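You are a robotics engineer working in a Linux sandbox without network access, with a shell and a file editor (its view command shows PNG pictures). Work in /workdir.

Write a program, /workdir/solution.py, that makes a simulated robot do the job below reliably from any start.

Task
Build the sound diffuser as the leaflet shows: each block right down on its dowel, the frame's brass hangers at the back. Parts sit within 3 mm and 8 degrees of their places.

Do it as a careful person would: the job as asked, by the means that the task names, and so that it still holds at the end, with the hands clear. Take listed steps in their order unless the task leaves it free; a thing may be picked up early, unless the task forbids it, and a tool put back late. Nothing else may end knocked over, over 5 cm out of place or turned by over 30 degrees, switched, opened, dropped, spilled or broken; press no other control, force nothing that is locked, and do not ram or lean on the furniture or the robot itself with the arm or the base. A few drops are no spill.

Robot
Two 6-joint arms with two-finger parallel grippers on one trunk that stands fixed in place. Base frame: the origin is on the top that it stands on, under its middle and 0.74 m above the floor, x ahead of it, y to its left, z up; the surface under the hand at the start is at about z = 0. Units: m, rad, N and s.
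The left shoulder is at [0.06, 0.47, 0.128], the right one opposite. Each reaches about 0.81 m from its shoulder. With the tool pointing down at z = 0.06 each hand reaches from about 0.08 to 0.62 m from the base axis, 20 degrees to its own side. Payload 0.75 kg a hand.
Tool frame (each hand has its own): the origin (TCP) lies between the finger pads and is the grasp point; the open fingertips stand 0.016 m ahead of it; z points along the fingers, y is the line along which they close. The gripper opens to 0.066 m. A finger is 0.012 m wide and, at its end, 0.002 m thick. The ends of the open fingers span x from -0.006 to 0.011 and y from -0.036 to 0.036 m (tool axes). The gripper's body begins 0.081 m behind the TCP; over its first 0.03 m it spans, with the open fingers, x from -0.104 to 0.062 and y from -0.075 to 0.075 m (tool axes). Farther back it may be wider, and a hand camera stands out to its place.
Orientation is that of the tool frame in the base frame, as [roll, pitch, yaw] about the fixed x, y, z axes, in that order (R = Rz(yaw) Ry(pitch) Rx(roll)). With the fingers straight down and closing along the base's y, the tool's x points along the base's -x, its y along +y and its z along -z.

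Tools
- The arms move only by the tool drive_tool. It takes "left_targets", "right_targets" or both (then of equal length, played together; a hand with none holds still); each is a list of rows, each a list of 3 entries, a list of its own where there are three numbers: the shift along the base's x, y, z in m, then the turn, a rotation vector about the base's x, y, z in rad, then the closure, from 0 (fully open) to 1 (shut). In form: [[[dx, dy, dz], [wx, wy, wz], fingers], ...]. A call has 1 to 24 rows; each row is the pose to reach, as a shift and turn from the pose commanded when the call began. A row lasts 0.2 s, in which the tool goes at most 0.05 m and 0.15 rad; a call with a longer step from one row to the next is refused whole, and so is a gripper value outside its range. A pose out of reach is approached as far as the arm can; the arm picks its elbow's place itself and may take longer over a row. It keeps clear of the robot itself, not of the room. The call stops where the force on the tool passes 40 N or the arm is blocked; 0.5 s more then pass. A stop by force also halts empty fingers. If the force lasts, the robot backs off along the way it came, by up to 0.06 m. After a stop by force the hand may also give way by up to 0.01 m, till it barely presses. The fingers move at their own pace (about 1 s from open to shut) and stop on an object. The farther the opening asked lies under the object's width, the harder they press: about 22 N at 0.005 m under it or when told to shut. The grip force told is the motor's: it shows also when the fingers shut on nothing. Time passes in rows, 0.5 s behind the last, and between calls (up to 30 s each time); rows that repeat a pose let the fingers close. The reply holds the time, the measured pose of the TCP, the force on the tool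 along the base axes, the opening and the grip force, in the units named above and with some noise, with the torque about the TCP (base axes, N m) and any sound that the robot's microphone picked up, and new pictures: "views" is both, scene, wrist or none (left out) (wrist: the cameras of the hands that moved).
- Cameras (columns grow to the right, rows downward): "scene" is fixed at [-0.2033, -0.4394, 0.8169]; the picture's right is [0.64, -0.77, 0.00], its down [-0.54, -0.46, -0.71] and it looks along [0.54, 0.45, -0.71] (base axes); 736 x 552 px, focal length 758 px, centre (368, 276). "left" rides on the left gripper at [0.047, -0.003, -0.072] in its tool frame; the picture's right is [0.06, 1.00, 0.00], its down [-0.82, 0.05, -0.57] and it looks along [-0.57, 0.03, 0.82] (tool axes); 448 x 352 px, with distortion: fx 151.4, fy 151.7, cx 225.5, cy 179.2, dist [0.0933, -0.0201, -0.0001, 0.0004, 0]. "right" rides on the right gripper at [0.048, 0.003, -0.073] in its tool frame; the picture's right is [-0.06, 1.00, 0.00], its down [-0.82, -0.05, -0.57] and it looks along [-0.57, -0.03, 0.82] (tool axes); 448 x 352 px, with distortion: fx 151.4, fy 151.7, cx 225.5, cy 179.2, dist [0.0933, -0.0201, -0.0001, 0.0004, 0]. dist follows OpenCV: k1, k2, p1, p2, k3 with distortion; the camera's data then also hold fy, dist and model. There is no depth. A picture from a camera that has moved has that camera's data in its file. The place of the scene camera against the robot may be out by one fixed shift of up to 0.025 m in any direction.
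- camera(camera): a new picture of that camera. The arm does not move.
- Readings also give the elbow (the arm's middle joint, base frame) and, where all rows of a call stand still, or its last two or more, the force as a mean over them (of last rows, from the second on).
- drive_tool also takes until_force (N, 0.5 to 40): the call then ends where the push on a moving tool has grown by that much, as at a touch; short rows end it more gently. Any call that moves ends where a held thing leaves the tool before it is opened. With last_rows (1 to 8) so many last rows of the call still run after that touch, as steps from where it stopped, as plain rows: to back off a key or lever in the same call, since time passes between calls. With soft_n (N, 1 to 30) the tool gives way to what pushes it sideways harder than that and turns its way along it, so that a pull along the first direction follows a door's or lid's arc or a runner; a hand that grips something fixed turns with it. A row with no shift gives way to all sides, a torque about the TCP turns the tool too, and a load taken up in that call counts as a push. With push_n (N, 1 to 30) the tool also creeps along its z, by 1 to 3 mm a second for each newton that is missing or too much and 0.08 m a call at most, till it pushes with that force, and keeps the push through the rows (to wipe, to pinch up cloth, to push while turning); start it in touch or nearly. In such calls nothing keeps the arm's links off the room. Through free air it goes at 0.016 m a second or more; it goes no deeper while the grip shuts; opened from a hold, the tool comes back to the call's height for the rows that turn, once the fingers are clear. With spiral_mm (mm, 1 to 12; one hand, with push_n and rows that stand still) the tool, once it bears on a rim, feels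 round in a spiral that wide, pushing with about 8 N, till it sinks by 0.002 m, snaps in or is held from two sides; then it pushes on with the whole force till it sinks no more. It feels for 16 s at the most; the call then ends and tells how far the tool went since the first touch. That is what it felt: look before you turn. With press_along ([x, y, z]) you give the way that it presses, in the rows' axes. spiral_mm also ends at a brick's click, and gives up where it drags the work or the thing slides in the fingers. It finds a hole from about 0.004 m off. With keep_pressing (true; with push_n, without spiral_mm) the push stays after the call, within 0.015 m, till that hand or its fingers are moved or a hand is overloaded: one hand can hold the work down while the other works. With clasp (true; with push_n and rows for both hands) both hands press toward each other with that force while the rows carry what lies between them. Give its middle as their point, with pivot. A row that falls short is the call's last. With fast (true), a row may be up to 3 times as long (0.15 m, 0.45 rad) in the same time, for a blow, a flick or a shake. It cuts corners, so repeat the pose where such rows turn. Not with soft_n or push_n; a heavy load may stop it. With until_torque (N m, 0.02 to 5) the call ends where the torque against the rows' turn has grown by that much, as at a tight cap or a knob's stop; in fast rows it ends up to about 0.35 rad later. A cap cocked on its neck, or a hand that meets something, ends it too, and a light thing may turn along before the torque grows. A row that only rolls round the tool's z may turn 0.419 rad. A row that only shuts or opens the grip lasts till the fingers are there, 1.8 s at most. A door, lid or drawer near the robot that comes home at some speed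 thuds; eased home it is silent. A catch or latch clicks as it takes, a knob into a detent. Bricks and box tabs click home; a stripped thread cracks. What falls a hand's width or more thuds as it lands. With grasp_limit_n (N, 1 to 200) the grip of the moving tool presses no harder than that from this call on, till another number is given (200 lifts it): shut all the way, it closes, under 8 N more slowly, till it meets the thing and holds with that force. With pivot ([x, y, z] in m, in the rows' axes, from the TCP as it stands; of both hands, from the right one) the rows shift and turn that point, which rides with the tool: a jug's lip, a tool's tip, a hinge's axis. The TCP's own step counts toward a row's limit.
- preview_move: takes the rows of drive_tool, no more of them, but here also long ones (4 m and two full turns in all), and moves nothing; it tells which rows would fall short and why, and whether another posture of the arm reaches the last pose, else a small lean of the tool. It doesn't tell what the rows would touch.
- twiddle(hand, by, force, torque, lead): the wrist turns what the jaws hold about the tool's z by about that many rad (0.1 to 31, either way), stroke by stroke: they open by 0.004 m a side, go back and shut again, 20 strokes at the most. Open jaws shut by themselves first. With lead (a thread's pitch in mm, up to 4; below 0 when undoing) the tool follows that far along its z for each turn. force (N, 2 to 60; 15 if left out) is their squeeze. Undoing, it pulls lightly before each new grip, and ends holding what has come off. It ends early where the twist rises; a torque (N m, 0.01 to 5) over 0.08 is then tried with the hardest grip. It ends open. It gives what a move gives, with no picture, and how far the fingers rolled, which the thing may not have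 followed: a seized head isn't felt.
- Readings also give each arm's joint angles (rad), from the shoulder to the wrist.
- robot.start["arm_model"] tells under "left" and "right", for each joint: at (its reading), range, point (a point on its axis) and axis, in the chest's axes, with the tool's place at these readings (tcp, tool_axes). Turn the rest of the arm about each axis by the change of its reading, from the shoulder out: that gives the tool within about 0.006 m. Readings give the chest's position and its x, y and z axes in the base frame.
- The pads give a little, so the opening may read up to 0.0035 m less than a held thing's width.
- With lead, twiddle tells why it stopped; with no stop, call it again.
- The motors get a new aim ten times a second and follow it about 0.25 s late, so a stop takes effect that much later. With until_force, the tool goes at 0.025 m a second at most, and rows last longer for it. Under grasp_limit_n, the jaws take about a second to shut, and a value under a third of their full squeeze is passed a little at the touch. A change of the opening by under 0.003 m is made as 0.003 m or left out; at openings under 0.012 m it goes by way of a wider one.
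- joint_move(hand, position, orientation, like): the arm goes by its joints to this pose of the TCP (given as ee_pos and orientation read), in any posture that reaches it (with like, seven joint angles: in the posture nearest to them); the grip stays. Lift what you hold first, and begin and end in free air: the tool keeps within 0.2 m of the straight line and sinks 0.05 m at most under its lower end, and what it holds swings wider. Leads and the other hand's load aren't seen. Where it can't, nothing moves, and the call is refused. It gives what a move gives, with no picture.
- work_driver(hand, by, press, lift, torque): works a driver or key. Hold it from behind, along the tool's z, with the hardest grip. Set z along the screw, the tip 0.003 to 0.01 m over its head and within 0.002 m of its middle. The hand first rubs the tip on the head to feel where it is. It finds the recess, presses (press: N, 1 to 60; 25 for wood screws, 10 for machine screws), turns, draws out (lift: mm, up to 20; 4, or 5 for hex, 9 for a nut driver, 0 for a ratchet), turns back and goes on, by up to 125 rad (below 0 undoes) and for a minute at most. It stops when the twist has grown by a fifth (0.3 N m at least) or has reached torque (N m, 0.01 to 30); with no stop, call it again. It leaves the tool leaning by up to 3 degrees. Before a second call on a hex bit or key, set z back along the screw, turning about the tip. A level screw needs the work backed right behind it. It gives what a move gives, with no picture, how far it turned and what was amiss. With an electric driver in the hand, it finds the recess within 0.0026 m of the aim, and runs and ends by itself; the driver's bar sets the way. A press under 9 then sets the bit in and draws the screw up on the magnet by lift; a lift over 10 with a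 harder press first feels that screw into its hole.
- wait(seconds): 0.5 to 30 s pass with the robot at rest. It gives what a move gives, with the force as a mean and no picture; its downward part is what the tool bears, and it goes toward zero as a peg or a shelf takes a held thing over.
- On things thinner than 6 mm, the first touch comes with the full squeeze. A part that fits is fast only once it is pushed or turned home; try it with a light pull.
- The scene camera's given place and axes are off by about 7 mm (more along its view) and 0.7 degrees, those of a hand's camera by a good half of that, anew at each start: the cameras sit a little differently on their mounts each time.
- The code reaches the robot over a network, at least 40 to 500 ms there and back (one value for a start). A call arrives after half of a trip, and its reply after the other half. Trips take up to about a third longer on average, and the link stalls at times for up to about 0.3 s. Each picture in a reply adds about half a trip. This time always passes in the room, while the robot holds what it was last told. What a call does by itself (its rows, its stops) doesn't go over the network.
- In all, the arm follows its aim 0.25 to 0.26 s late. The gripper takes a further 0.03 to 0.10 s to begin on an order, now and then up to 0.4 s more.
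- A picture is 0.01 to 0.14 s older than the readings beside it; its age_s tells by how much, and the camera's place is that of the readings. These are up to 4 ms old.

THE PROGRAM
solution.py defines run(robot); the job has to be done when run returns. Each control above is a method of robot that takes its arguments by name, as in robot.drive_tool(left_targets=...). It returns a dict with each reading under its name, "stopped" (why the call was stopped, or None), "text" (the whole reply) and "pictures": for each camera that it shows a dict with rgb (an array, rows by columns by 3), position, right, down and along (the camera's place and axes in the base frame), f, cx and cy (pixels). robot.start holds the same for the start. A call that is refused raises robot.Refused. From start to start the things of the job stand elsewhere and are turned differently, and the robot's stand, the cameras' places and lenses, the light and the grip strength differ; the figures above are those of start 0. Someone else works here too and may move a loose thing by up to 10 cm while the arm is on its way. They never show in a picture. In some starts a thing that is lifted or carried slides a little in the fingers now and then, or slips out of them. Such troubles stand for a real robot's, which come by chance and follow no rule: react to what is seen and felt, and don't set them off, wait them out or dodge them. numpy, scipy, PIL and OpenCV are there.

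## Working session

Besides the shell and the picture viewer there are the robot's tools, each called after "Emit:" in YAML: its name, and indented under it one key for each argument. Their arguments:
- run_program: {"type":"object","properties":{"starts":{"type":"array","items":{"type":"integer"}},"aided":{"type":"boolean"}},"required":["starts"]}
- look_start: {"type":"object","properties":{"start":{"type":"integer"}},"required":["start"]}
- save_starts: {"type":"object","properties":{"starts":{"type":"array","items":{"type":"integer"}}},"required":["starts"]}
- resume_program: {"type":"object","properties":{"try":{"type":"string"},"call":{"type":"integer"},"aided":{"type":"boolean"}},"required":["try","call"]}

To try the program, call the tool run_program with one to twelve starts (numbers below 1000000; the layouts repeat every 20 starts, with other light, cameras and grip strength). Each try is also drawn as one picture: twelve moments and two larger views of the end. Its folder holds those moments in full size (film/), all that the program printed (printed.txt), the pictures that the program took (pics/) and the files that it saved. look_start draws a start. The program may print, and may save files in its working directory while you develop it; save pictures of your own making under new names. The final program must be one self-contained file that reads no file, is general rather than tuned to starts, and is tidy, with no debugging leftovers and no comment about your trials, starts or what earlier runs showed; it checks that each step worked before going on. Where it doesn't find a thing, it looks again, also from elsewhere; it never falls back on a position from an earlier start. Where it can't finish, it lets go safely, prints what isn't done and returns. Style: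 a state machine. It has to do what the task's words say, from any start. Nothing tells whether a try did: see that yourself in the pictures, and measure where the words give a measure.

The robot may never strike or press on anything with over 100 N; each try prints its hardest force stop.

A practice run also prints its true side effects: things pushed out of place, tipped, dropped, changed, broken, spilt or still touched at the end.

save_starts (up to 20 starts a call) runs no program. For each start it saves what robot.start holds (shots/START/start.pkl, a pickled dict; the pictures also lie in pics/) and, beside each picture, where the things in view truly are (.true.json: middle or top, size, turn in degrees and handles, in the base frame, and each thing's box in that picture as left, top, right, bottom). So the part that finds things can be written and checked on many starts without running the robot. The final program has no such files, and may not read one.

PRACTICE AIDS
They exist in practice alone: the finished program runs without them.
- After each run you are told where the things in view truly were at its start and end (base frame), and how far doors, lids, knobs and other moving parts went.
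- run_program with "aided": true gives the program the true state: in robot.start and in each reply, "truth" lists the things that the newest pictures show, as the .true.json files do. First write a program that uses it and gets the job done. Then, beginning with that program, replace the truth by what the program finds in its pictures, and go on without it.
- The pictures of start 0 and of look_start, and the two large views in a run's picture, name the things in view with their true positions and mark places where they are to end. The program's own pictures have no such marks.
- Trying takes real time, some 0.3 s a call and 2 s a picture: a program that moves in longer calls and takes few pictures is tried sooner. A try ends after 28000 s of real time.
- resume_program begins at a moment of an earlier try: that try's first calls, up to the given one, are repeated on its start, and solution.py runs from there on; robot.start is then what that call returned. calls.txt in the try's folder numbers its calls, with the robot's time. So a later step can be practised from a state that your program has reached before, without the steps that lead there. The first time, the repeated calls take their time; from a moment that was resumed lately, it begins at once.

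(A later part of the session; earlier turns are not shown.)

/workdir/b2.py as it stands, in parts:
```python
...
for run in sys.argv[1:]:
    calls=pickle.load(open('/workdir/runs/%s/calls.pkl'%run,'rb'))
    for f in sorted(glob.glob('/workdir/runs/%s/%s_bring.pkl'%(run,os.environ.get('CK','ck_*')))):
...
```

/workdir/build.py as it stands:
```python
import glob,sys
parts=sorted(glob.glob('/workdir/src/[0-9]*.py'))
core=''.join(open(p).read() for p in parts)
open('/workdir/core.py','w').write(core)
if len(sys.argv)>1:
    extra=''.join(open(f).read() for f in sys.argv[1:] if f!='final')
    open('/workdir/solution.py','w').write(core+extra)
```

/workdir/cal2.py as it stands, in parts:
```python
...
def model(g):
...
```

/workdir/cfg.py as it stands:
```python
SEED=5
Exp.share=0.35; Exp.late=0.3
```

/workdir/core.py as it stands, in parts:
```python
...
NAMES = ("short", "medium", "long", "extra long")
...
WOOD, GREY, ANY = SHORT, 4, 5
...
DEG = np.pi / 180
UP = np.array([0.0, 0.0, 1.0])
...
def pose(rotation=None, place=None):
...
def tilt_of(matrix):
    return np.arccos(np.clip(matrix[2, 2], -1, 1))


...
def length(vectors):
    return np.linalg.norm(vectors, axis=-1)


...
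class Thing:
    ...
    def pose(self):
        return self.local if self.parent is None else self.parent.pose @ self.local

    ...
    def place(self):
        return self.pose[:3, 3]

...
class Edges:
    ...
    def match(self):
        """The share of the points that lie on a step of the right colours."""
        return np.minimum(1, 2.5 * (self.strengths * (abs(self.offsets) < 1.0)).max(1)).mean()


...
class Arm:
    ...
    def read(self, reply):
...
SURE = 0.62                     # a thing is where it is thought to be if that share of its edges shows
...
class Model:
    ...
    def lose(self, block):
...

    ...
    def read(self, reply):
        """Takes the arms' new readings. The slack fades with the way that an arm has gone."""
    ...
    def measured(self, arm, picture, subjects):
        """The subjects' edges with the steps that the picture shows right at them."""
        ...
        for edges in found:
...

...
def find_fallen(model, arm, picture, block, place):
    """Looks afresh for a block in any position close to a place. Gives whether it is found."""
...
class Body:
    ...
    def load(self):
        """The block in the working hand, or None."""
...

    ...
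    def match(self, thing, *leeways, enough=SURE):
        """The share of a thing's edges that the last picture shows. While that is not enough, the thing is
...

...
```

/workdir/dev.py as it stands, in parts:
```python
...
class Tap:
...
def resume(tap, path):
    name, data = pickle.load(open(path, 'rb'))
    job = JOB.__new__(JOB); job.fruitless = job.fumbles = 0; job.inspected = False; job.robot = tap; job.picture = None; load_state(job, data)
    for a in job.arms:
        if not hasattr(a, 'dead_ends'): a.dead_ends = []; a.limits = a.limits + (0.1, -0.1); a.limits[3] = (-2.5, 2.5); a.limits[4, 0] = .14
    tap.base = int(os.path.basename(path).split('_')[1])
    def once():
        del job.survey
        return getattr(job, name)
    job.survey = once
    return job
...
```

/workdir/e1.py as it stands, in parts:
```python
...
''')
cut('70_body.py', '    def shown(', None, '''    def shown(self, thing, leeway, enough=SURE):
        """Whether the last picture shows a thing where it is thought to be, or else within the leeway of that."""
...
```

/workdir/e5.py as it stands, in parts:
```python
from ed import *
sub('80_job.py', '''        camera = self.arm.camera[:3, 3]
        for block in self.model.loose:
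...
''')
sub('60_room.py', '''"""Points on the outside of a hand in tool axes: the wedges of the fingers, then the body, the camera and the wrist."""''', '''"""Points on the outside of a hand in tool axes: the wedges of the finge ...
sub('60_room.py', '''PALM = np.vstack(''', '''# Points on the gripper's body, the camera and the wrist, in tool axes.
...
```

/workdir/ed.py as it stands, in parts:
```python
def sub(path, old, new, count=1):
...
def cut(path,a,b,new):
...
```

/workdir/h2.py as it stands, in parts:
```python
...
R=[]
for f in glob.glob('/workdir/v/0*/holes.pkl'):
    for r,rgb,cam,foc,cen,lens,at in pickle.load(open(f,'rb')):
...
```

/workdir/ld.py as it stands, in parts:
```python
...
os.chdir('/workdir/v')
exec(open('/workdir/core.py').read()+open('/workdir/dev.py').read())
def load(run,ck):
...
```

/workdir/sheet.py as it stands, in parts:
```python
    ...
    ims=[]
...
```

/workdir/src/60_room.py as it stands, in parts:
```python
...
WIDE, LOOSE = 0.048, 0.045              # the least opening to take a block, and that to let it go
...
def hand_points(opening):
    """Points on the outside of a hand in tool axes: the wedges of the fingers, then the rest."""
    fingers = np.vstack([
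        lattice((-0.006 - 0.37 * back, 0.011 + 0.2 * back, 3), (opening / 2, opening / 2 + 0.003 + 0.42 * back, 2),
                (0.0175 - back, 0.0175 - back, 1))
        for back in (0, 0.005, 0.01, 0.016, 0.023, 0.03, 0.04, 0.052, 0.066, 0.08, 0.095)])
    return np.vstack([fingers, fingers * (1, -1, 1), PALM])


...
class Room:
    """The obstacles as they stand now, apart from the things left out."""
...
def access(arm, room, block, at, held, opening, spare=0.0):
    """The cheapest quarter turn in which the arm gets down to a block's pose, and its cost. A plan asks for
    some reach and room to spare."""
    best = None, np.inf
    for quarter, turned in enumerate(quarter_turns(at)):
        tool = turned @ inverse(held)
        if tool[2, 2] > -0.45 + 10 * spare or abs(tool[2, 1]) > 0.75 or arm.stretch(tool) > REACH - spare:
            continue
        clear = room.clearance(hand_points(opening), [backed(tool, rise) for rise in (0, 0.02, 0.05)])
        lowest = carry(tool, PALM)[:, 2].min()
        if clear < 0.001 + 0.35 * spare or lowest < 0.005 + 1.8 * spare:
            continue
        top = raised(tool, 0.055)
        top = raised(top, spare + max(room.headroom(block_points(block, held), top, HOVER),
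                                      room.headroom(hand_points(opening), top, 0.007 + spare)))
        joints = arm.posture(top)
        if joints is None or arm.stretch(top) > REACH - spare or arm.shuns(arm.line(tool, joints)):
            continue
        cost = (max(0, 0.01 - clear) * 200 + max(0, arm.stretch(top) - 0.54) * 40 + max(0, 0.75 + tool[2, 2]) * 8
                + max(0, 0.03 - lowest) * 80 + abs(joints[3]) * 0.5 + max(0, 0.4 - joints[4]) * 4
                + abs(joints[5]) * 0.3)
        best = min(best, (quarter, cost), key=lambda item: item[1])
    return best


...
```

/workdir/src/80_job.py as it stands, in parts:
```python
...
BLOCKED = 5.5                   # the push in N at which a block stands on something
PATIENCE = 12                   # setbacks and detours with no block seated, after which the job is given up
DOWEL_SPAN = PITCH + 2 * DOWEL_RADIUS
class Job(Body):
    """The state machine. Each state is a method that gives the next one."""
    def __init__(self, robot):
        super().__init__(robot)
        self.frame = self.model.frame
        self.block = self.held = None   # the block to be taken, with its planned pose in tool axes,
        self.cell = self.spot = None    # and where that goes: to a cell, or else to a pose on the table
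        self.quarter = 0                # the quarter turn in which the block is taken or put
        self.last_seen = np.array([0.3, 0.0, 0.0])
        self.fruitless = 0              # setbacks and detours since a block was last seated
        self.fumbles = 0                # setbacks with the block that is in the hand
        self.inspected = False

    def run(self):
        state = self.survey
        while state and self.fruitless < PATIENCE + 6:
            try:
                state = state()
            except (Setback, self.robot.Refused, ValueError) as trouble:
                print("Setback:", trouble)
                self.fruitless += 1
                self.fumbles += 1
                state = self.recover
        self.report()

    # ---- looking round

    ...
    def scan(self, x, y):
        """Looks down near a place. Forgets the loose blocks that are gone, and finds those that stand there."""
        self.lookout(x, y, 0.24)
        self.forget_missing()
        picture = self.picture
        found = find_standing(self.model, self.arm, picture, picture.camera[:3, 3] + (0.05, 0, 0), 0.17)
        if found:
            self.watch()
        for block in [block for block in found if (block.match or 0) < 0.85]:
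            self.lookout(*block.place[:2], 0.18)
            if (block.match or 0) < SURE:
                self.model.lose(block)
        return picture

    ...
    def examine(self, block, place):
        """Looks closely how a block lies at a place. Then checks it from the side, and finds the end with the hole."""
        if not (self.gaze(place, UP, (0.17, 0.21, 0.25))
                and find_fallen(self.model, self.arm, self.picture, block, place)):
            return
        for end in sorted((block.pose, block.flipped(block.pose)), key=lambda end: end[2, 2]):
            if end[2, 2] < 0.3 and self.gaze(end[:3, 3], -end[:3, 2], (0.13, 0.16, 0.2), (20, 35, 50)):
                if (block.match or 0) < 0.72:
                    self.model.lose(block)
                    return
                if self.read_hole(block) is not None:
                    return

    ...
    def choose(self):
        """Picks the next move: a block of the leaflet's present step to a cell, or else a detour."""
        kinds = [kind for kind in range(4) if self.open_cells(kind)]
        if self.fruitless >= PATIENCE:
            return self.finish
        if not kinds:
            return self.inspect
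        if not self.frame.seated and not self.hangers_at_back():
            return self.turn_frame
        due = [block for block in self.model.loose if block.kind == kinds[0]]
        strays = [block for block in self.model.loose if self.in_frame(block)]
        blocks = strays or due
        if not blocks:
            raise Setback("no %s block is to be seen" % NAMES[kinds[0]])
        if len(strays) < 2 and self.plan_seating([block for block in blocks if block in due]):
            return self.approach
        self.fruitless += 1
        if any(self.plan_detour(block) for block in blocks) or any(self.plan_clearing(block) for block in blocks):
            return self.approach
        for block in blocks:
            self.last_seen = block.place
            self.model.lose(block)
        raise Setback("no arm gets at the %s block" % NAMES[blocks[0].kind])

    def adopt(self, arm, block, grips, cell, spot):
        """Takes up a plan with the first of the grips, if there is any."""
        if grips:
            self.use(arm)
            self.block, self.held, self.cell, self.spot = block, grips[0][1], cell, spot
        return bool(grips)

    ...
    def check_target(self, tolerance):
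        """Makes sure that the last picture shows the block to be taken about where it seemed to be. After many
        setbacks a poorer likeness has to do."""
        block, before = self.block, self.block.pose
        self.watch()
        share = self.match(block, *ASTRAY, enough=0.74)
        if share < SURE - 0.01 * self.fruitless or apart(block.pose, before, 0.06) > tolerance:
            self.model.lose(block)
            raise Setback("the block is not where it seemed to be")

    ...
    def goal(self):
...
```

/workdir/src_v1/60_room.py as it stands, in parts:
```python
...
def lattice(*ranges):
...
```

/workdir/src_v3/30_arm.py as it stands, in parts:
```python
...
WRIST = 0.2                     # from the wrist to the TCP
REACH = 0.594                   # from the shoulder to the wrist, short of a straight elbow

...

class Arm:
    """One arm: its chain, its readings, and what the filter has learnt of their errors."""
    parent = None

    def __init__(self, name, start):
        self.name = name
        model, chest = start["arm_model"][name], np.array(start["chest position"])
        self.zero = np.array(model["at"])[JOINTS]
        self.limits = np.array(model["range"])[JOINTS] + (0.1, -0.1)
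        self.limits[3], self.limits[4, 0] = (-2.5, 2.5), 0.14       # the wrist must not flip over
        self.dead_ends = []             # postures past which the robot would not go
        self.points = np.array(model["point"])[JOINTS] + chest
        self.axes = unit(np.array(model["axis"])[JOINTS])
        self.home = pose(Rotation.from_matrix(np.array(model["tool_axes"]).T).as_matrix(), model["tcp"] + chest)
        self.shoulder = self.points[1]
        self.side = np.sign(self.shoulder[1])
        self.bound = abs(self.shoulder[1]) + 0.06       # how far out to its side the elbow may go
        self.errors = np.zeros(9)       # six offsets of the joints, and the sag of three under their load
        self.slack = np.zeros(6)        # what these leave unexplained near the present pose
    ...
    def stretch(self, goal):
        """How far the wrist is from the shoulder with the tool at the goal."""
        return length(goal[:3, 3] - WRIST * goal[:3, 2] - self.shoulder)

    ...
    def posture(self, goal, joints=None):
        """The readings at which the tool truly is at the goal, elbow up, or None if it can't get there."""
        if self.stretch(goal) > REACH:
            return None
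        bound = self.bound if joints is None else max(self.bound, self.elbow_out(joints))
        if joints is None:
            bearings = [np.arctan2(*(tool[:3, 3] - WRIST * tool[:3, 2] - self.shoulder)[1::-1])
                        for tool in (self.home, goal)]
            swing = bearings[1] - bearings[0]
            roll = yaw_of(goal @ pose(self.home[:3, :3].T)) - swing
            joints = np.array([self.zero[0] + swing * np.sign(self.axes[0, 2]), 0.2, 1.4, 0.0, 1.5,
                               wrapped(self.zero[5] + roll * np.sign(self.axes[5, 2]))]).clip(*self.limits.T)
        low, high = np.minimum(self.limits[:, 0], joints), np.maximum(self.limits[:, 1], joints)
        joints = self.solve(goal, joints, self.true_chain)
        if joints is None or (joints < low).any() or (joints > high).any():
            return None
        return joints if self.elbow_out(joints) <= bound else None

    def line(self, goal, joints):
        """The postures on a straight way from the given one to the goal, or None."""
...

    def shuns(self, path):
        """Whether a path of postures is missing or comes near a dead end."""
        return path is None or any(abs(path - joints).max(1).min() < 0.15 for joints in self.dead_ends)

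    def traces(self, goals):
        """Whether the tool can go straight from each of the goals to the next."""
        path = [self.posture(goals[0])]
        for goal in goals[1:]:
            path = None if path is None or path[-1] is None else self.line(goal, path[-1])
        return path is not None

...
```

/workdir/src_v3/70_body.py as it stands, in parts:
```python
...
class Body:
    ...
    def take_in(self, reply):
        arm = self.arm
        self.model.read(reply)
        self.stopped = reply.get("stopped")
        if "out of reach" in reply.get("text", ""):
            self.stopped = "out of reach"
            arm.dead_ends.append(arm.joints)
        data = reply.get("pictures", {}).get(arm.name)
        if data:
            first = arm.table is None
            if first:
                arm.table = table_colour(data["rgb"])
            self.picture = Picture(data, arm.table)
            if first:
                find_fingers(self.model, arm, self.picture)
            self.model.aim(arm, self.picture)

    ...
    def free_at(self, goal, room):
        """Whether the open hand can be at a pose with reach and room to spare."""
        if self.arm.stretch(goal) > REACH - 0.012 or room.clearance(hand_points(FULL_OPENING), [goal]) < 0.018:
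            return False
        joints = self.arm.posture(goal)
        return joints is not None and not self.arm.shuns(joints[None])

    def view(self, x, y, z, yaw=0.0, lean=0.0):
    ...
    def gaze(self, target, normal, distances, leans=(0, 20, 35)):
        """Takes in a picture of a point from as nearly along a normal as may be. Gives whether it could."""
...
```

```bash
cd /workdir && python3 sheet.py v/s.jpg 2 1 runs/028_start41/o_006.jpg runs/028_start41/o_009.jpg && cat src/20_picture.py
```

```text
# ---------------------------------------------------------------- pictures

def within(value, low, high, softness):
    """1 between the bounds, falling softly to 0 outside them."""
    return np.clip(1 - np.maximum(low - value, value - high) / softness, 0, 1)


def table_colour(rgb):
    """The colour of the bare table in a picture that shows much of it."""
    pixels = cv2.blur(rgb.astype(np.float32), (3, 3)).reshape(-1, 3) + 4
    red, blue = np.log(pixels[:, 0] / pixels[:, 1]), np.log(pixels[:, 2] / pixels[:, 1])
    bright = (pixels[:, 1] > np.percentile(pixels[:, 1], 60)) & (red > -0.1) & (red < 0.4) & (blue > -0.75)
    return np.median(pixels[bright & (blue < np.percentile(blue[bright], 70))], axis=0)


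class Picture:
    """A hand camera's picture with its lens, its edge strengths and a map of each colour."""

    def __init__(self, data, table):
        raw = data["rgb"].astype(np.float32)
        self.rgb = cv2.GaussianBlur(raw, (0, 0), 0.6)
        self.size = np.array(raw.shape[1::-1])
        self.focal = np.array([data["f"], data.get("fy", data["f"])])
        self.centre = np.array([data["cx"], data["cy"]])
        self.lens = np.array(data.get("dist", np.zeros(5)))
        smooth = cv2.GaussianBlur(raw, (0, 0), 1.0) + 4
        relative = np.log(smooth / table)
        red, blue = relative[..., 0] - relative[..., 1], relative[..., 2] - relative[..., 1]
        value = np.exp(relative[..., 1])
        shade = np.maximum(0, 0.65 - value)     # bare wood is warmer in the shade
        self.colours = np.dstack([
            within(red, -0.07, 0.09 + 0.45 * shade, 0.06) * within(blue, -0.32, 0.02, 0.07)
            * within(value, 0.2, 9, 0.1),
            within(red, 0.26, 2, 0.1) * within(blue, -2, -0.2, 0.14),
            within(red, -3, -0.4, 0.15),
            within(red, 0.08, 0.5, 0.08) * within(blue, -0.2, 0.2, 0.12) * within(value, 0, 0.6, 0.15),
            within(red, -0.25, 0.02, 0.06) * within(blue, 0.1, 0.5, 0.07),
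            np.ones_like(red)]).astype(np.float32)
        self.scale = (np.sqrt(cv2.GaussianBlur(raw.mean(2), (0, 0), 2.5) + 10) * 1.2).astype(np.float32)
        self.table = within(red, -0.07, 0.09, 0.06) * within(blue, -0.3, 0.04, 0.07) * within(value, 0.35, 9, 0.1)
        self.brass = within(red, -0.02, 0.3, 0.08) * within(blue, -3, -0.45, 0.15)
        self.paper = within(red, -0.25, 0.0, 0.06) * within(blue, 0.1, 0.5, 0.07) * within(value, 0.6, 9, 0.1)
        self.edge_maps = {}
        self.covered = np.zeros(raw.shape[:2], np.uint8)
        self.camera = np.eye(4)

    def project(self, points):
        """The pixels of points in base axes, and whether they lie in the picture."""
        local = (points - self.camera[:3, 3]) @ self.camera[:3, :3]
        depth = np.maximum(local[..., 2], 1e-4)
        x, y = local[..., 0] / depth, local[..., 1] / depth
        square = np.minimum(x * x + y * y, 3.2)
        k1, k2, p1, p2, k3 = self.lens
        radial = 1 + square * (k1 + square * (k2 + square * k3))
        pixels = np.stack([x * radial + 2 * p1 * x * y + p2 * (square + 2 * x * x),
                           y * radial + p1 * (square + 2 * y * y) + 2 * p2 * x * y], -1) * self.focal + self.centre
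        return pixels, (square < 3.2) & (pixels > 3).all(-1) & (pixels < self.size - 4).all(-1)

    def at(self, image, pixels, *channel):
        """The values of a map at the nearest pixels."""
        index = (np.clip(pixels, 0, self.size - 1) + 0.5).astype(int)
        return image[(index[..., 1], index[..., 0], *channel)]

    def across(self, points, directions):
        """For points on edges: pixel, whether it is in view, and the edge's normal in the picture."""
        pixels, inside = self.project(points)
        tangents = unit(self.project(points + directions * 1e-4)[0] - pixels)
        return pixels, inside, np.stack([-tangents[..., 1], tangents[..., 0]], -1)

    def peaks(self, pixels, normals, reach):
        """Looks across edges. Gives for each the offsets (px) and the strengths (0 to 1) of the steps."""
        offsets = np.arange(-np.ceil(reach) - 2, np.ceil(reach) + 2.1, 0.5)
        line = pixels[:, None] + offsets[:, None] * normals[:, None]
        sideways = (normals[:, ::-1] * (1, -1))[:, None]
        profile = sum(cv2.remap(self.rgb, (line + k * sideways).astype(np.float32), None, cv2.INTER_LINEAR,
                                borderMode=cv2.BORDER_REPLICATE) for k in (-1, 0, 1)) / 3
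        step = length(profile[:, 4:] + profile[:, 3:-1] - profile[:, 1:-3] - profile[:, :-4]) / 2
        before, here, after = step[:, :-2], step[:, 1:-1], step[:, 2:]
        fine = np.clip(0.25 * (before - after) / (before - 2 * here + after - 1e-6), -0.3, 0.3)
        contrast = here / self.at(self.scale, line[:, 3:-3])
        strength = np.where((here > before) & (here >= after), contrast ** 3 / (contrast ** 3 + 0.8), 0)
        return offsets[3:-3] + fine, strength

    def strength(self, pixels, normals, blur):
        """How much of an edge with the given normal there is near each pixel (0 to 1)."""
        if blur not in self.edge_maps:
            dx, dy = (cv2.Sobel(self.rgb, -1, *order) / self.scale[..., None] / 4 for order in ((1, 0), (0, 1)))
            xx, yy, xy = (dx * dx).sum(2), (dy * dy).sum(2), (dx * dy).sum(2)
            tensor = np.dstack([xx - yy, 2 * xy]) / (xx + yy + 1)[..., None]
            self.edge_maps[blur] = cv2.GaussianBlur(tensor, (0, 0), blur) * blur
        tensor, x, y = self.at(self.edge_maps[blur], pixels), normals[..., 0], normals[..., 1]
        return np.clip(1.6 * (tensor[..., 0] * (x * x - y * y) + tensor[..., 1] * 2 * x * y), 0, 1)

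    def spots(self):
        """The pixels of small spots that are lighter and warmer than what lies round them."""
        warmth = np.log(self.rgb + 4) @ np.array([2, 0, -1], np.float32)
        peak = cv2.GaussianBlur(warmth, (0, 0), 1.5) - cv2.medianBlur(cv2.GaussianBlur(warmth, (0, 0), 4.0), 5)
        return np.argwhere((peak == cv2.dilate(peak, np.ones((9, 9)))) & (peak > 0.05))[:, ::-1]

    def cover(self, outline):
        """Marks what lies behind an outline of points in base axes as hidden."""
        points = np.vstack([np.linspace(a, b, 12) for a, b in zip(outline, outline[1:])])
        pixels, inside = self.project(points)
        pixels = pixels[inside]
        side = 0 if pixels[0, 0] < self.centre[0] else self.size[0]
        bottom = self.size[1]
        polygon = np.vstack([(side, pixels[0, 1]), pixels, (pixels[-1, 0], bottom), (side, bottom)])
        cv2.fillPoly(self.covered, [polygon.round().astype(np.int32)], 1)
        cv2.polylines(self.covered, [polygon.round().astype(np.int32)], True, 1, 9)


class Edges:
    """Points on the visible edges of one thing, and the steps in the picture near each."""

    def __init__(self, thing, picture, points, pixels, normals, sides):
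        self.thing, self.pixels, self.normals, self.sides = thing, pixels, normals, sides
        slopes = np.stack([((picture.project(points + axis * 1e-5)[0] - pixels) * normals).sum(1) * 1e5
                           for axis in np.eye(3)], -1)
        self.rows = np.c_[slopes, np.cross(points, slopes)]
        self.middle = points.mean(0)
        self.offsets = self.strengths = self.motion = self.doubt = None

    def measure(self, picture, reach):
        self.offsets, self.strengths = picture.peaks(self.pixels, self.normals, reach)
        for sign, colours in zip((-1, 1), self.sides):
            beside = self.pixels[:, None] + (self.offsets + 2.2 * sign)[..., None] * self.normals[:, None]
            self.strengths = self.strengths * (0.3 + 0.7 * picture.at(picture.colours, beside, colours[:, None]))

    def nearest(self, expected, width):
        """The mean offset of the steps near the expected offsets, and how sure each is (0 to 1)."""
        weights = self.strengths * np.exp(-0.5 * ((self.offsets - expected[:, None]) / width[:, None]) ** 2)
        total = weights.sum(1)
        return (weights * self.offsets).sum(1) / (total + 1e-9), total / (total + 0.15)

    def match(self):
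        """The share of the points that lie on a step of the right colours."""
        return np.minimum(1, 2.5 * (self.strengths * (abs(self.offsets) < 1.0)).max(1)).mean()


def plain_edges(thing, things, picture, held):
    """The points on a thing's edges that the picture should show, clear of all other edges."""
    eye = picture.camera[:3, 3]
    points, directions = carry(thing.pose, thing.edges[0]), thing.edges[1] @ thing.pose[:3, :3].T
    pixels, keep, normals = picture.across(points, directions)
    keep &= length(np.cross(unit(points - eye), directions)) > 0.12
    if not held:
        keep &= picture.at(picture.covered, pixels) == 0
    points, directions, pixels, normals = points[keep], directions[keep], pixels[keep], normals[keep]
    sideways = unit(np.cross(points - eye, directions)) * 1e-4
    sideways /= ((picture.project(points + sideways)[0] - pixels) * normals).sum(1)[:, None]
    targets = points + np.array([-2.6, -0.05, 0.05, 2.6])[:, None, None] * sideways
    shares, owners, faces = (part.reshape(4, -1) for part in cast(things, eye, targets.reshape(-1, 3)))
    keep = ((faces[0] == faces[1]) & (faces[2] == faces[3]) & (faces[1] != faces[2])
            & (abs(shares[1:3].min(0) - 1) < 0.01) & (owners[1:3] == things.index(thing)).any(0))
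    colours = np.array([other.colour for other in things] + [ANY])
    return points[keep], pixels[keep], normals[keep], colours[owners[1:3, keep]]


def dowel_edges(frame, things, picture):
    """The points on the outlines of the free dowels that the picture should show."""
    feet = np.array([cell_place(cell) for cell in CELLS])
    points = carry(frame.pose, feet[:, None] + frame.dowel)
    pixels, inside = picture.project(points)
    lean = pixels[:, -32:].mean(1) - pixels[:, :32].mean(1)
    angles = np.arctan2(lean[:, 1], lean[:, 0])[:, None] + np.arange(8) * np.pi / 4
    normals = np.stack([np.cos(angles), np.sin(angles)], -1)
    index = np.arange(len(feet))[:, None], np.einsum("dkc,dvc->dkv", normals, pixels).argmax(2)
    points, pixels, normals = points[index].reshape(-1, 3), pixels[index].reshape(-1, 2), normals.reshape(-1, 2)
    keep = inside[index].ravel() & (picture.at(picture.covered, pixels) == 0)
    keep &= cast(things, picture.camera[:3, 3], points)[0] > 0.995
    return points[keep], pixels[keep], normals[keep], np.tile([[WOOD], [ANY]], keep.sum())


def finger_outlines(opening, points=FINGER):
    """The outlines of both fingers in tool axes."""
    return [(points + (0, opening / 2, 0)) * (1, sign, 1) for sign in (-1, 1)]


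def finger_lines(arm):
    """Points on the outlines of an arm's fingers, and the outline's direction at each, in base axes."""
    lines = [along(outline[k], outline[k + 1], count) for outline in finger_outlines(arm.opening)
             for k, count in enumerate((16, 3, 20))]
    points, directions = (np.vstack(part) for part in zip(*lines))
    return carry(arm.pose, points), directions @ arm.pose[:3, :3].T


def finger_edges(arm, picture):
    points, directions = finger_lines(arm)
    pixels, keep, normals = picture.across(points, directions)
    return points[keep], pixels[keep], normals[keep], np.full((2, keep.sum()), ANY)
```

View /workdir/runs/028_start41/o_006.jpg

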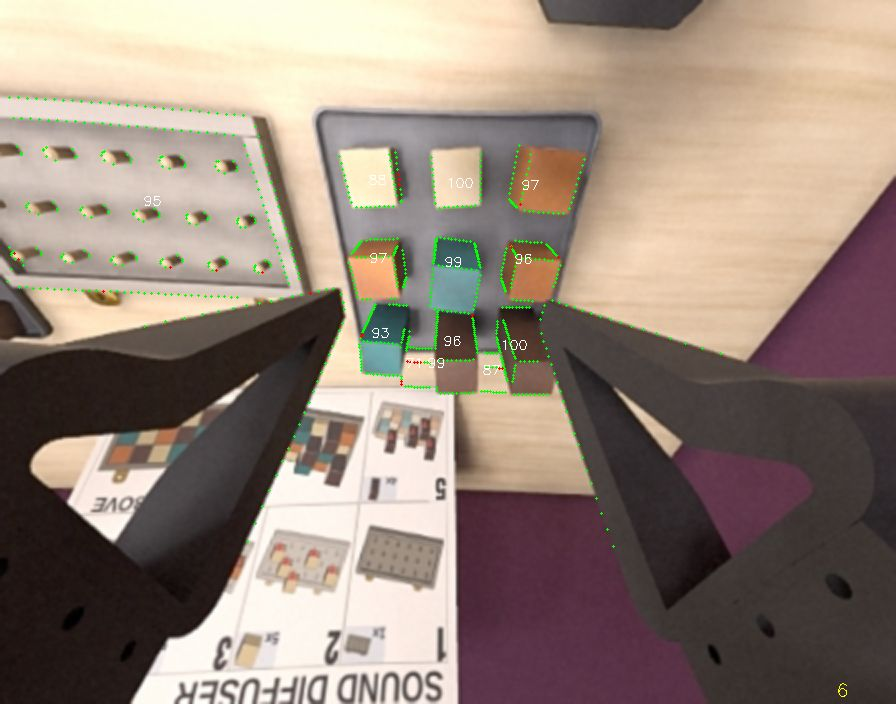

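```bash
cd /workdir && cat > t13.py <<'EOF'
import sys,pickle,os,glob
os.chdir('/workdir/v')
exec(open('/workdir/core.py').read()+open('/workdir/dev.py').read())
class Stop(Exception): pass
_fs=find_standing
def find_standing(model, arm, picture, middle, reach):
    f=_fs(model, arm, picture, middle, reach)
    for b in f:
        e=model.measured(arm,picture,[b])
        if e:
            n,m=len(e[0].rows),e[0].match()
            ph=b.kind==0 and b.place[0]>model.frame.place[0]+.03
            if ph or n<40: print('PHANTOM' if ph else '  few  ',run,NAMES[b.kind],(b.place[:2]*1e3).round(),n,round(m,2),round(n*(m-.4),1),flush=True)
            ALL.append((b.kind,ph,n,m))
    return f
class J(Dev):
    save=False
    def search(s): raise Stop
ALL=[]
for run in sys.argv[1:]:
    calls=pickle.load(open('/workdir/runs/%s/calls.pkl'%run,'rb'))
    try: J(Tap(None,calls[:30])).run()
    except Stop: pass
    except Exception as e: print(run,'ERR',repr(e)[:60])
A=np.array(ALL)
for k in range(4):
    a=A[(A[:,0]==k)&(A[:,1]==0)]; print(k,len(a),np.percentile(a[:,2],[0,5,25,50]),np.percentile(a[:,2]*(a[:,3]-.4),[0,5,10,25,50]))
EOF
(python3 t13.py $(cd runs; ls -d 026_* 027_start{29,35,36}) > /tmp/a.txt 2>&1 &) ; python3 t13.py $(cd runs; ls -d 028_* 027_start{37,38,39}) 2>&1 | grep -v ^Setback; sleep 20; cat /tmp/a.txt | grep -v ^Setback
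```

```text
  few   027_start37 short [257. 374.] 27 1.0 16.2
  few   027_start37 short [ 265. -174.] 27 1.0 16.2
  few   027_start37 short [ 265. -104.] 37 0.7 11.2
  few   027_start38 short [248. 384.] 27 1.0 16.2
  few   027_start38 short [249. 314.] 27 1.0 16.2
PHANTOM 027_start38 short [456. 437.] 22 0.82 9.3
  few   027_start38 short [ 244. -170.] 36 1.0 21.6
  few   027_start39 short [249. 392.] 27 1.0 16.2
  few   027_start39 short [253. 323.] 18 1.0 10.8
  few   027_start39 short [ 256. -171.] 27 1.0 16.2
  few   027_start39 short [ 252. -241.] 39 0.9 19.4
  few   027_start39 short [ 257. -101.] 26 0.81 10.6
  few   028_start35 short [256. 391.] 18 1.0 10.8
  few   028_start35 short [259. 321.] 18 1.0 10.8
  few   028_start35 short [ 256. -171.] 27 1.0 16.2
  few   028_start35 short [ 256. -101.] 38 0.89 18.8
  few   028_start36 short [190. 322.] 27 1.0 16.2
  few   028_start36 short [ 202. -222.] 27 1.0 16.2
  few   028_start39 short [249. 394.] 27 1.0 16.2
  few   028_start39 short [254. 324.] 19 1.0 11.4
  few   028_start39 short [ 257. -170.] 28 1.0 16.8
  few   028_start39 short [ 253. -240.] 39 0.82 16.4
  few   028_start39 short [ 257. -100.] 32 0.75 11.2
  few   028_start40 short [250. 343.] 27 1.0 16.2
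  few   028_start40 short [260. 275.] 37 0.84 16.2
  few   028_start40 short [ 260. -217.] 29 1.0 17.4
  few   028_start40 short [ 259. -146.] 18 1.0 10.8
  few   028_start41 short [247. 372.] 27 1.0 16.2
PHANTOM 028_start41 short [450. 437.] 20 0.87 9.5
PHANTOM 028_start41 short [448. 341.] 29 0.72 9.2
  few   028_start41 short [252. 304.] 38 0.89 18.4
PHANTOM 028_start41 short [452. 329.] 32 0.75 11.2
  few   028_start41 short [ 253. -170.] 27 1.0 16.2
  few   028_start41 short [ 250. -239.] 37 0.7 11.2
  few   028_start42 short [251. 386.] 27 1.0 16.2
  few   028_start42 short [252. 317.] 19 1.0 11.4
  few   028_start42 short [ 255. -171.] 27 1.0 16.2
  few   028_start42 short [ 253. -100.] 19 0.95 10.4
  few   028_start42 short [ 255. -241.] 39 0.72 12.4
0 44 [18. 18. 27. 27.] [10.4  10.8  10.8  12.15 16.2 ]
1 45 [48. 49. 65. 69.] [21.41 27.67 28.39 35.44 38.91]
2 36 [49. 49. 56. 77.] [26.4  27.34 27.92 31.93 44.61]
3 37 [52.  59.6 77.  81. ] [17.31 29.7  30.98 38.29 44.4 ]
  few   026_start28 short [243. 376.] 27 1.0 16.2
  few   026_start28 short [250. 307.] 38 0.76 13.8
PHANTOM 026_start28 short [336. 523.] 42 0.68 11.8
  few   026_start28 short [ 244. -186.] 27 1.0 16.2
  few   026_start28 short [ 246. -115.] 18 1.0 10.8
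  few   026_start29 short [260. 386.] 27 1.0 16.2
PHANTOM 026_start29 short [453. 453.] 23 0.82 9.7
  few   026_start29 short [ 259. -173.] 27 1.0 16.2
  few   026_start29 short [ 260. -103.] 38 1.0 22.8
  few   026_start30 short [252. 385.] 27 1.0 16.2
  few   026_start30 short [258. 316.] 38 0.76 13.8
PHANTOM 026_start30 short [455. 444.] 24 0.56 3.8
  few   026_start30 short [ 251. -167.] 27 1.0 16.2
  few   026_start30 short [249. -97.] 19 0.95 10.4
  few   026_start32 short [256. 329.] 36 1.0 21.6
PHANTOM 026_start32 short [461. 377.] 25 0.77 9.3
  few   026_start32 short [ 254. -203.] 36 1.0 21.6
  few   026_start33 short [202. 411.] 27 1.0 16.2
  few   026_start33 short [205. 342.] 21 1.0 12.6
  few   026_start33 short [207. -82.] 38 0.82 15.8
  few   026_start33 short [ 209. -222.] 38 0.71 11.8
  few   026_start34 short [212. 326.] 27 1.0 16.2
  few   026_start34 short [ 215. -205.] 27 1.0 16.2
  few   027_start29 short [259. 385.] 27 1.0 16.2
PHANTOM 027_start29 short [459. 454.] 22 0.76 7.9
  few   027_start29 short [ 258. -173.] 27 1.0 16.2
  few   027_start29 short [ 259. -103.] 38 1.0 22.8
  few   027_start35 short [256. 390.] 27 1.0 16.2
  few   027_start35 short [258. 320.] 18 1.0 10.8
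  few   027_start35 short [ 256. -171.] 27 1.0 16.2
  few   027_start35 short [ 256. -100.] 38 0.87 17.8
  few   027_start35 short [ 253. -240.] 39 0.72 12.4
  few   027_start36 short [190. 323.] 27 1.0 16.2
PHANTOM 027_start36 short [397. 374.] 27 0.51 3.0
PHANTOM 027_start36 short [398. 282.] 30 0.7 9.0
  few   027_start36 short [ 201. -222.] 27 1.0 16.2
0 45 [18.  19.4 27.  38. ] [10.4  10.96 12.04 16.2  16.2 ]
1 45 [48. 51. 70. 72.] [21.57 26.8  28.32 37.24 40.43]
2 36 [52.   55.75 74.75 84.  ] [28.2  31.21 32.88 39.32 46.54]
3 36 [67.   70.   77.25 83.5 ] [20.58 24.27 34.93 39.15 45.27]
```

```bash
cd /workdir && cat > /tmp/e.py <<'EOF'
from ed import *
sub('80_job.py', '''        for block in [block for block in found if (block.match or 0) < 0.85]:
''', '''        for block in [block for block in found if block.colour == WOOD or (block.match or 0) < 0.85]:
''')
sub('80_job.py', '''        """Looks down near a place. Forgets the loose blocks that are gone, and finds those that stand there."""''',
'''        """Looks down near a place. Forgets the loose blocks that are gone, and finds those that stand there.
        Doubtful ones get a second look, and so do those of bare wood: a patch of the table may pass for one."""''')
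sub('80_job.py', '''        if not (self.gaze(place, UP, (0.17, 0.21, 0.25))
                and find_fallen(self.model, self.arm, self.picture, block, place)):
            return
''', '''        if not self.gaze(place, UP, (0.17, 0.21, 0.25)):
            return
        if (block.match or 0) < SURE:
            self.model.lose(block)
        if not find_fallen(self.model, self.arm, self.picture, block, place):
            return
''')
sub('80_job.py', "PATIENCE = 12 ", "PATIENCE = 20 ")
sub('80_job.py', "SURE - 0.01 * self.fruitless", "SURE - 0.006 * self.fruitless")
sub('80_job.py', '''                self.fumbles += 1
                state = self.recover
''', '''                self.fumbles += 1
                if state == self.grasp and self.block in self.model.loose:
                    self.arm.mark_dead_end()
                state = self.recover
''')
sub('80_job.py', '''            return self.approach
        for block in blocks:
            self.last_seen''', '''            return self.approach
        if self.forget_dead_ends():
            return self.choose
        for block in blocks:
            self.last_seen''')
sub('80_job.py', '''    def adopt(self,''', '''    def forget_dead_ends(self):
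        """Lets the arms try everything again. Gives whether they had ruled out anything."""
        count = sum(len(arm.dead_ends) for arm in self.arms)
        for arm in self.arms:
            arm.dead_ends.clear()
        return count > 0

    def adopt(self,''')
sub('80_job.py', '''            self.fruitless = 0
        return self.choose

    # ---- trouble''', '''            self.fruitless = 0
            self.forget_dead_ends()
        return self.choose

    # ---- trouble''')
sub('70_body.py', "arm.dead_ends.append(arm.joints)", "arm.mark_dead_end()")
sub('70_body.py', '''        joints = self.arm.posture(goal)
        return joints is not None and not self.arm.shuns(joints[None])
''', '''        return self.arm.posture(goal) is not None and not self.arm.shuns(goal)
''')
sub('30_arm.py', "self.dead_ends = []             # postures past which the robot would not go", "self.dead_ends = []             # places of the wrist at which the arm has got no further")
cut('30_arm.py', "    def shuns(self, path):", "    def traces", '''    def cramped(self, path, margin):
        """Whether a path of postures is missing, or comes within a margin of where the wrist would flip over."""
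        return path is None or min(self.limits[3, 1] - abs(path[:, 3]).max(),
                                   path[:, 4].min() - self.limits[4, 0]) < margin

    def mark_dead_end(self):
        self.dead_ends.append(wrist_of(self.pose))

    def shuns(self, *tools):
        """Whether one of these poses is near a dead end."""
        return any(length(wrist_of(tool) - place) < 0.045 for tool in tools for place in self.dead_ends)

''')
sub('30_arm.py', '''class Arm:''', '''def wrist_of(tool):
    return tool[:3, 3] - WRIST * tool[:3, 2]


class Arm:''')
sub('30_arm.py', "length(goal[:3, 3] - WRIST * goal[:3, 2] - self.shoulder)", "length(wrist_of(goal) - self.shoulder)")
sub('30_arm.py', '''            bearings = [np.arctan2(*(tool[:3, 3] - WRIST * tool[:3, 2] - self.shoulder)[1::-1])
                        for tool in (self.home, goal)]
''', '''            bearings = [np.arctan2(*(wrist_of(tool) - self.shoulder)[1::-1]) for tool in (self.home, goal)]
''')
sub('60_room.py', '''        if joints is None or arm.stretch(top) > REACH - spare or arm.shuns(arm.line(tool, joints)):
            continue
        cost = (max(0, 0.01 - clear) * 200 + max(0, arm.stretch(top) - 0.54) * 40 + max(0, 0.75 + tool[2, 2]) * 8
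                + max(0, 0.03 - lowest) * 80 + abs(joints[3]) * 0.5 + max(0, 0.4 - joints[4]) * 4
                + abs(joints[5]) * 0.3)
''', '''        if (joints is None or arm.stretch(top) > REACH - spare or arm.shuns(tool, top)
                or arm.cramped(arm.line(tool, joints), 30 * spare)):
            continue
        cost = (max(0, 0.01 - clear) * 200 + max(0, 0.03 - lowest) * 80 + max(0, 0.75 + tool[2, 2]) * 8
                + max(0, arm.stretch(top) - 0.54) * 40 + max(0, 0.2 - arm.stretch(tool)) * 100
                + abs(joints[3]) * 0.5 + max(0, 0.4 - joints[4]) * 4 + abs(joints[5]) * 0.3)
''')
sub('60_room.py', '''        lattice((-0.006 - 0.37 * back, 0.011 + 0.2 * back, 3), (opening / 2, opening / 2 + 0.003 + 0.42 * back, 2),
                (0.0175 - back, 0.0175 - back, 1))
''', '''        lattice((-0.006 - 0.37 * back, 0.011 + 0.2 * back, 3), (0, 0.003 + 0.38 * back + 1.5 * back ** 2, 2),
                (0, 0, 1)) + (0, opening / 2, 0.0175 - back)
''')
sub('dev.py', "        if not hasattr(a, 'dead_ends'):", "        if hasattr(a, 'dead_ends'): a.dead_ends = [d for d in a.dead_ends if len(d) == 3]\n        else:")
EOF
python3 -c "exec(open('/tmp/e.py').read())" && python3 build.py && cat > t12.py <<'EOF'
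exec(open('/workdir/ld.py').read())
import time
for run,ck in [a.split(':') for a in sys.argv[1:]]:
    j=load(run,'ck_%03d_choose'%int(ck)); j.use=lambda arm: setattr(j,'arm',arm); j.fruitless=0
    print(run,ck)
    for k in range(5):
        t=time.time()
        try: Job.choose(j)
        except Setback as e: print('   ',e); break
        q=access(j.arm,Room(j.model,j.block),j.block,j.block.pose,j.held,WIDE)
        print('   %.0fs'%(time.time()-t), j.arm.name, NAMES[j.block.kind], (j.block.middle*1e3).round(),j.block.pose[:3,2].round(1), '->', j.cell or ((j.spot[:3,3]*1e3).round(),j.spot[:3,2].round(1)), 'lean %.0f cost %.1f'%((np.pi-tilt_of(j.held))/DEG,q[1]),flush=True)
        if j.cell: break
        j.block.local=j.spot
EOF
(python3 t12.py 028_start35:106 028_start35:120 028_start35:163 028_start35:389 028_start36:171 > /tmp/a.txt 2>&1 &); python3 t12.py 028_start40:79 028_start41:524 028_start39:88 028_start39:237 027_start36:40; sleep 15; cat /tmp/a.txt
```

```text
028_start40 79
   10s right short [ 295. -115.   26.] [-0.   0.2 -1. ] -> (array([190., 185.,  19.]), array([0., 1., 0.])) lean 140 cost 1.9
   1s right short [ 260. -148.   20.] [ 0. -0.  1.] -> (1, 4) lean 15 cost 0.3
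028_start41 524
   4s left extra long [130.   0.  20.] [-0.  1.  0.] -> (array([130.,   0.,   0.]), array([0., 0., 1.])) lean 60 cost 1.5
   1s left extra long [130.   0.  52.] [0. 0. 1.] -> (1, 2) lean 0 cost 2.1
028_start39 88
   8s right short [284. -44.  22.] [-0.  -0.4 -0.9] -> (array([130.,   0.,  30.]), array([ 0., -0., -1.])) lean 160 cost 0.8
   4s right short [130.  -0.  15.] [ 0. -0. -1.] -> (array([101., 169.,  19.]), array([-0.7,  0.7,  0. ])) lean 140 cost 2.1
   2s left short [ 90. 180.  19.] [-0.7  0.7  0. ] -> (array([110., 120.,   0.]), array([0., 0., 1.])) lean 50 cost 1.2
   1s left short [110. 120.  15.] [0. 0. 1.] -> (0, 3) lean 15 cost 0.4
028_start39 237
   4s left medium [130.   0.  19.] [0. 1. 0.] -> (array([110., 120.,   0.]), array([0., 0., 1.])) lean 60 cost 2.2
   1s left medium [110. 120.  28.] [0. 0. 1.] -> (1, 3) lean 15 cost 0.4
027_start36 40
   7s left short [271. -54.  43.] [ 0.9 -0.3  0.1] -> (array([ 75., 120.,  19.]), array([1., 0., 0.])) lean 80 cost 1.8
   1s left short [192. 322.  18.] [ 0. -0.  1.] -> (1, 0) lean 15 cost 1.3
028_start35 106
   5s left short [249. 306.  20.] [ 0. -0. -1.] -> (array([121., 109.,  19.]), array([-0.7,  0.7,  0. ])) lean 140 cost 3.8
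   3s left short [110. 120.  19.] [-0.7  0.7  0. ] -> (array([110., 120.,   0.]), array([0., 0., 1.])) lean 40 cost 3.4
   1s left short [110. 120.  15.] [0. 0. 1.] -> (2, 2) lean 15 cost 0.1
028_start35 120
   11s left short [130.   0.  19.] [-0. -1.  0.] -> (array([181., -29.,  19.]), array([-0.7, -0.7,  0. ])) lean 100 cost 1.4
   3s right short [170. -40.  19.] [-0.7 -0.7  0. ] -> (array([170., -40.,   0.]), array([0., 0., 1.])) lean 50 cost 2.7
   0s right short [170. -40.  15.] [0. 0. 1.] -> (0, 3) lean 22 cost 0.6
028_start35 163
   5s right short [131.   0.  20.] [-0.  1.  0.] -> (array([119.,  11.,  19.]), array([ 0.7, -0.7,  0. ])) lean 70 cost 2.2
   1s right short [130.   0.  19.] [ 0.7 -0.7  0. ] -> (array([130.,   0.,   0.]), array([0., 0., 1.])) lean 40 cost 2.8
   0s right short [130.   0.  15.] [0. 0. 1.] -> (2, 2) lean 30 cost 0.7
028_start35 389
   4s left long [130.  -0.  19.] [-0.  1.  0.] -> (array([130.,  60.,   0.]), array([0., 0., 1.])) lean 60 cost 2.2
   0s right long [130.  60.  40.] [0. 0. 1.] -> (2, 3) lean 30 cost 0.6
028_start36 171
   3s left medium [166. 311.  29.] [-1.   0.1  0.2] -> (array([110.,   0.,   0.]), array([0., 0., 1.])) lean 30 cost 5.7
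   0s right medium [110.   0.  28.] [0. 0. 1.] -> (1, 3) lean 22 cost 0.7
```

```bash
cd /workdir && python3 - <<'EOF'
import pickle,re,glob
import numpy as np
from scipy.spatial.transform import Rotation as R
out=[]
for f in sorted(glob.glob('runs/02[0-8]_*/calls.pkl')):
    c=pickle.load(open(f,'rb')); last={'left':0,'right':0}
    for i,x in enumerate(c[1:],1):
        for n in last:
            t=x[1].get(n+'_targets')
            if t:
                if (t[-1][2]==1)!=(last[n]==1):
                    r=x[2]; z=R.from_euler('xyz',r[n+'_orientation']).as_matrix()[:,2]; w=np.array(r[n+'_ee_pos'])-.2*z
                    sh=np.array([.06,.47 if n=='left' else -.47,.128])
                    out.append((r[n+'_joint angles'][3],np.linalg.norm(w-sh),f[5:16],i,r[n+'_ee_pos']))
                last[n]=t[-1][2]
out.sort(reverse=True)
for o in out[:10]: print(o)
print(len(out))
EOF
```

```text
(2.747, np.float64(0.17694431319325948), '021_start19', 94, [0.2512, 0.4569, 0.0499])
(2.745, np.float64(0.1772616427507698), '022_start21', 105, [0.2474, 0.4386, 0.0503])
(2.744, np.float64(0.17722079641086966), '028_start39', 148, [0.2507, 0.4561, 0.0508])
(2.742, np.float64(0.17803823388984627), '028_start41', 228, [0.2499, 0.4381, 0.051])
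(2.737, np.float64(0.17975711636713343), '027_start39', 155, [0.252, 0.4568, 0.052])
(2.737, np.float64(0.17941891340528773), '026_start30', 185, [0.2488, 0.4472, 0.0507])
(2.735, np.float64(0.17975885822416832), '027_start38', 110, [0.259, 0.4586, 0.0533])
(2.73, np.float64(0.18173000104055012), '024_start30', 195, [0.2497, 0.4484, 0.051])
(2.73, np.float64(0.18131900674716478), '028_start42', 106, [0.2551, 0.4551, 0.0505])
(2.73, np.float64(0.18112839062007996), '021_start18', 104, [0.2607, 0.457, 0.0532])
1716
```

```bash
cd /workdir && cat > /tmp/e.py <<'EOF'
from ed import *
sub('30_arm.py', "REACH = 0.594                   # from the shoulder to the wrist, short of a straight elbow", "FOLDED, REACH = 0.175, 0.594    # from the shoulder to the wrist: the least, and short of a straight elbow")
sub('60_room.py', '''        if tool[2, 2] > -0.45 + 10 * spare or abs(tool[2, 1]) > 0.75 or arm.stretch(tool) > REACH - spare:
''', '''        if (tool[2, 2] > -0.45 + 10 * spare or abs(tool[2, 1]) > 0.75
                or not FOLDED + spare < arm.stretch(tool) < REACH - spare):
''')
EOF
python3 -c "exec(open('/tmp/e.py').read())" && python3 build.py && python3 t12.py 028_start36:171; head -30 t5.py t6.py t7.py 2>/dev/null | cut -c1-200
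```

```text
028_start36 171
   3s left medium [166. 311.  29.] [-1.   0.1  0.2] -> (array([ 90., 120.,   0.]), array([0., 0., 1.])) lean 60 cost 2.0
   1s left medium [ 90. 120.  28.] [0. 0. 1.] -> (1, 3) lean 15 cost 0.4
==> t5.py <==
exec(open('/workdir/ld.py').read())
j=load('010_start0',sorted(os.path.basename(f)[:-4] for f in glob.glob('/workdir/runs/010_start0/ck*choose*'))[-1])
print([(b.kind,(b.place*1e3).round()) for b in j.model.loose if b.kind==0], j.frame.seated.keys())
b=[b for b in j.model.loose if b.kind==0][0]; room=Room(j.model,b)
cell=[c for c in CELLS if LEAFLET[c[0]][c[1]]==0 and c not in j.frame.seated][0]
for arm in j.arms:
    for lean in LEANS:
        h=grip(b,lean*DEG,.016); print(arm.name,lean,access(arm,room,b,b.pose,h,WIDE),access(arm,room,b,j.cell_pose(cell),h,LOOSE))
print(np.array(j.ground.spots(room,.04))[:,:2])
cv2.imwrite('a.png',cv2.resize(j.ground.bare[::-1,::-1]*255,None,fx=6,fy=6,interpolation=0))

==> t6.py <==
exec(open('/workdir/ld.py').read())
import re
run=sys.argv[1]
calls=pickle.load(open('/workdir/runs/%s/calls.pkl'%run,'rb'))
log=open('/workdir/runs/%s/log.txt'%run).read()
br=[int(x) for x in re.findall(r'== bring call (\d+)',log)]; rel=[int(x) for x in re.findall(r'== release call (\d+)',log)]
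for eps,ez in ((0,0),(.0002,.0002),(.0004,.0004),(.0004,0),(.0006,.0006)):
    out=[];ms=[]
    for a,b in zip(br,rel):
        j=load(run,'ck_%03d_bring'%a)
        if not j.cell: continue
        for bl in j.model.blocks: bl.boxes=[box(HALF-eps,HALF-eps,ez,bl.length-ez)]; bl.edges=box_edges(*bl.boxes[0],.004)[:2]
        j.model.loosen(j.block,spread(.002,1*DEG))
        for k in range(a+1,b+1):
            j.take_in(calls[k][2])
            if calls[k][2].get('pictures'):
                j.model.loosen(j.block,SLID); j.model.loosen(j.frame,PUSHED); f=j.model.watch(j.arm,j.picture)
                e=[e for e in f if e.thing is j.block][0]; o,s=e.nearest(np.zeros(len(e.rows)),np.full(len(e.rows),.7)); ms.append(np.sqrt((s*o*o).sum()/s.sum()))
        d=j.block.place-j.cell_pose(j.cell)[:3,3]; x=unit(j.arm.pose[:3,0]*(1,1,0))
        out.append([d@x,d@np.cross(x,UP),d[2]])
    print(eps,ez,(np.array(out)*1e3).round(1).T.tolist(),np.mean(ms).round(3))

==> t7.py <==
exec(open('/workdir/ld.py').read()); exec(open('/workdir/exp5.py').read())
j=load('014_start1','ck_019_choose'); j.use=lambda a: setattr(j,'arm',a)
print([s[:3,3]*1e3 for s in j.ground.spots(Room(j.model),j.arms)])
for k in range(4):
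    t=time.time(); r=j.choose(); print(r.__name__, time.time()-t, j.arm.name, j.block.kind, j.spot[:3,3], (np.pi-tilt_of(j.held))/DEG); j.busy=None
    keep=j.block.local; j.block.local=j.spot; b=j.block
    t=time.time(); print('  back',j.plan_detour(b), time.time()-t, j.arm.name, j.spot[:3,3], tilt_of(j.spot), (np.pi-tilt_of(j.held))/DEG); b.local=keep
```

```bash
cd /workdir && python3 build.py dev.py exp6.py cfg.py
```

```text
(no output)
```

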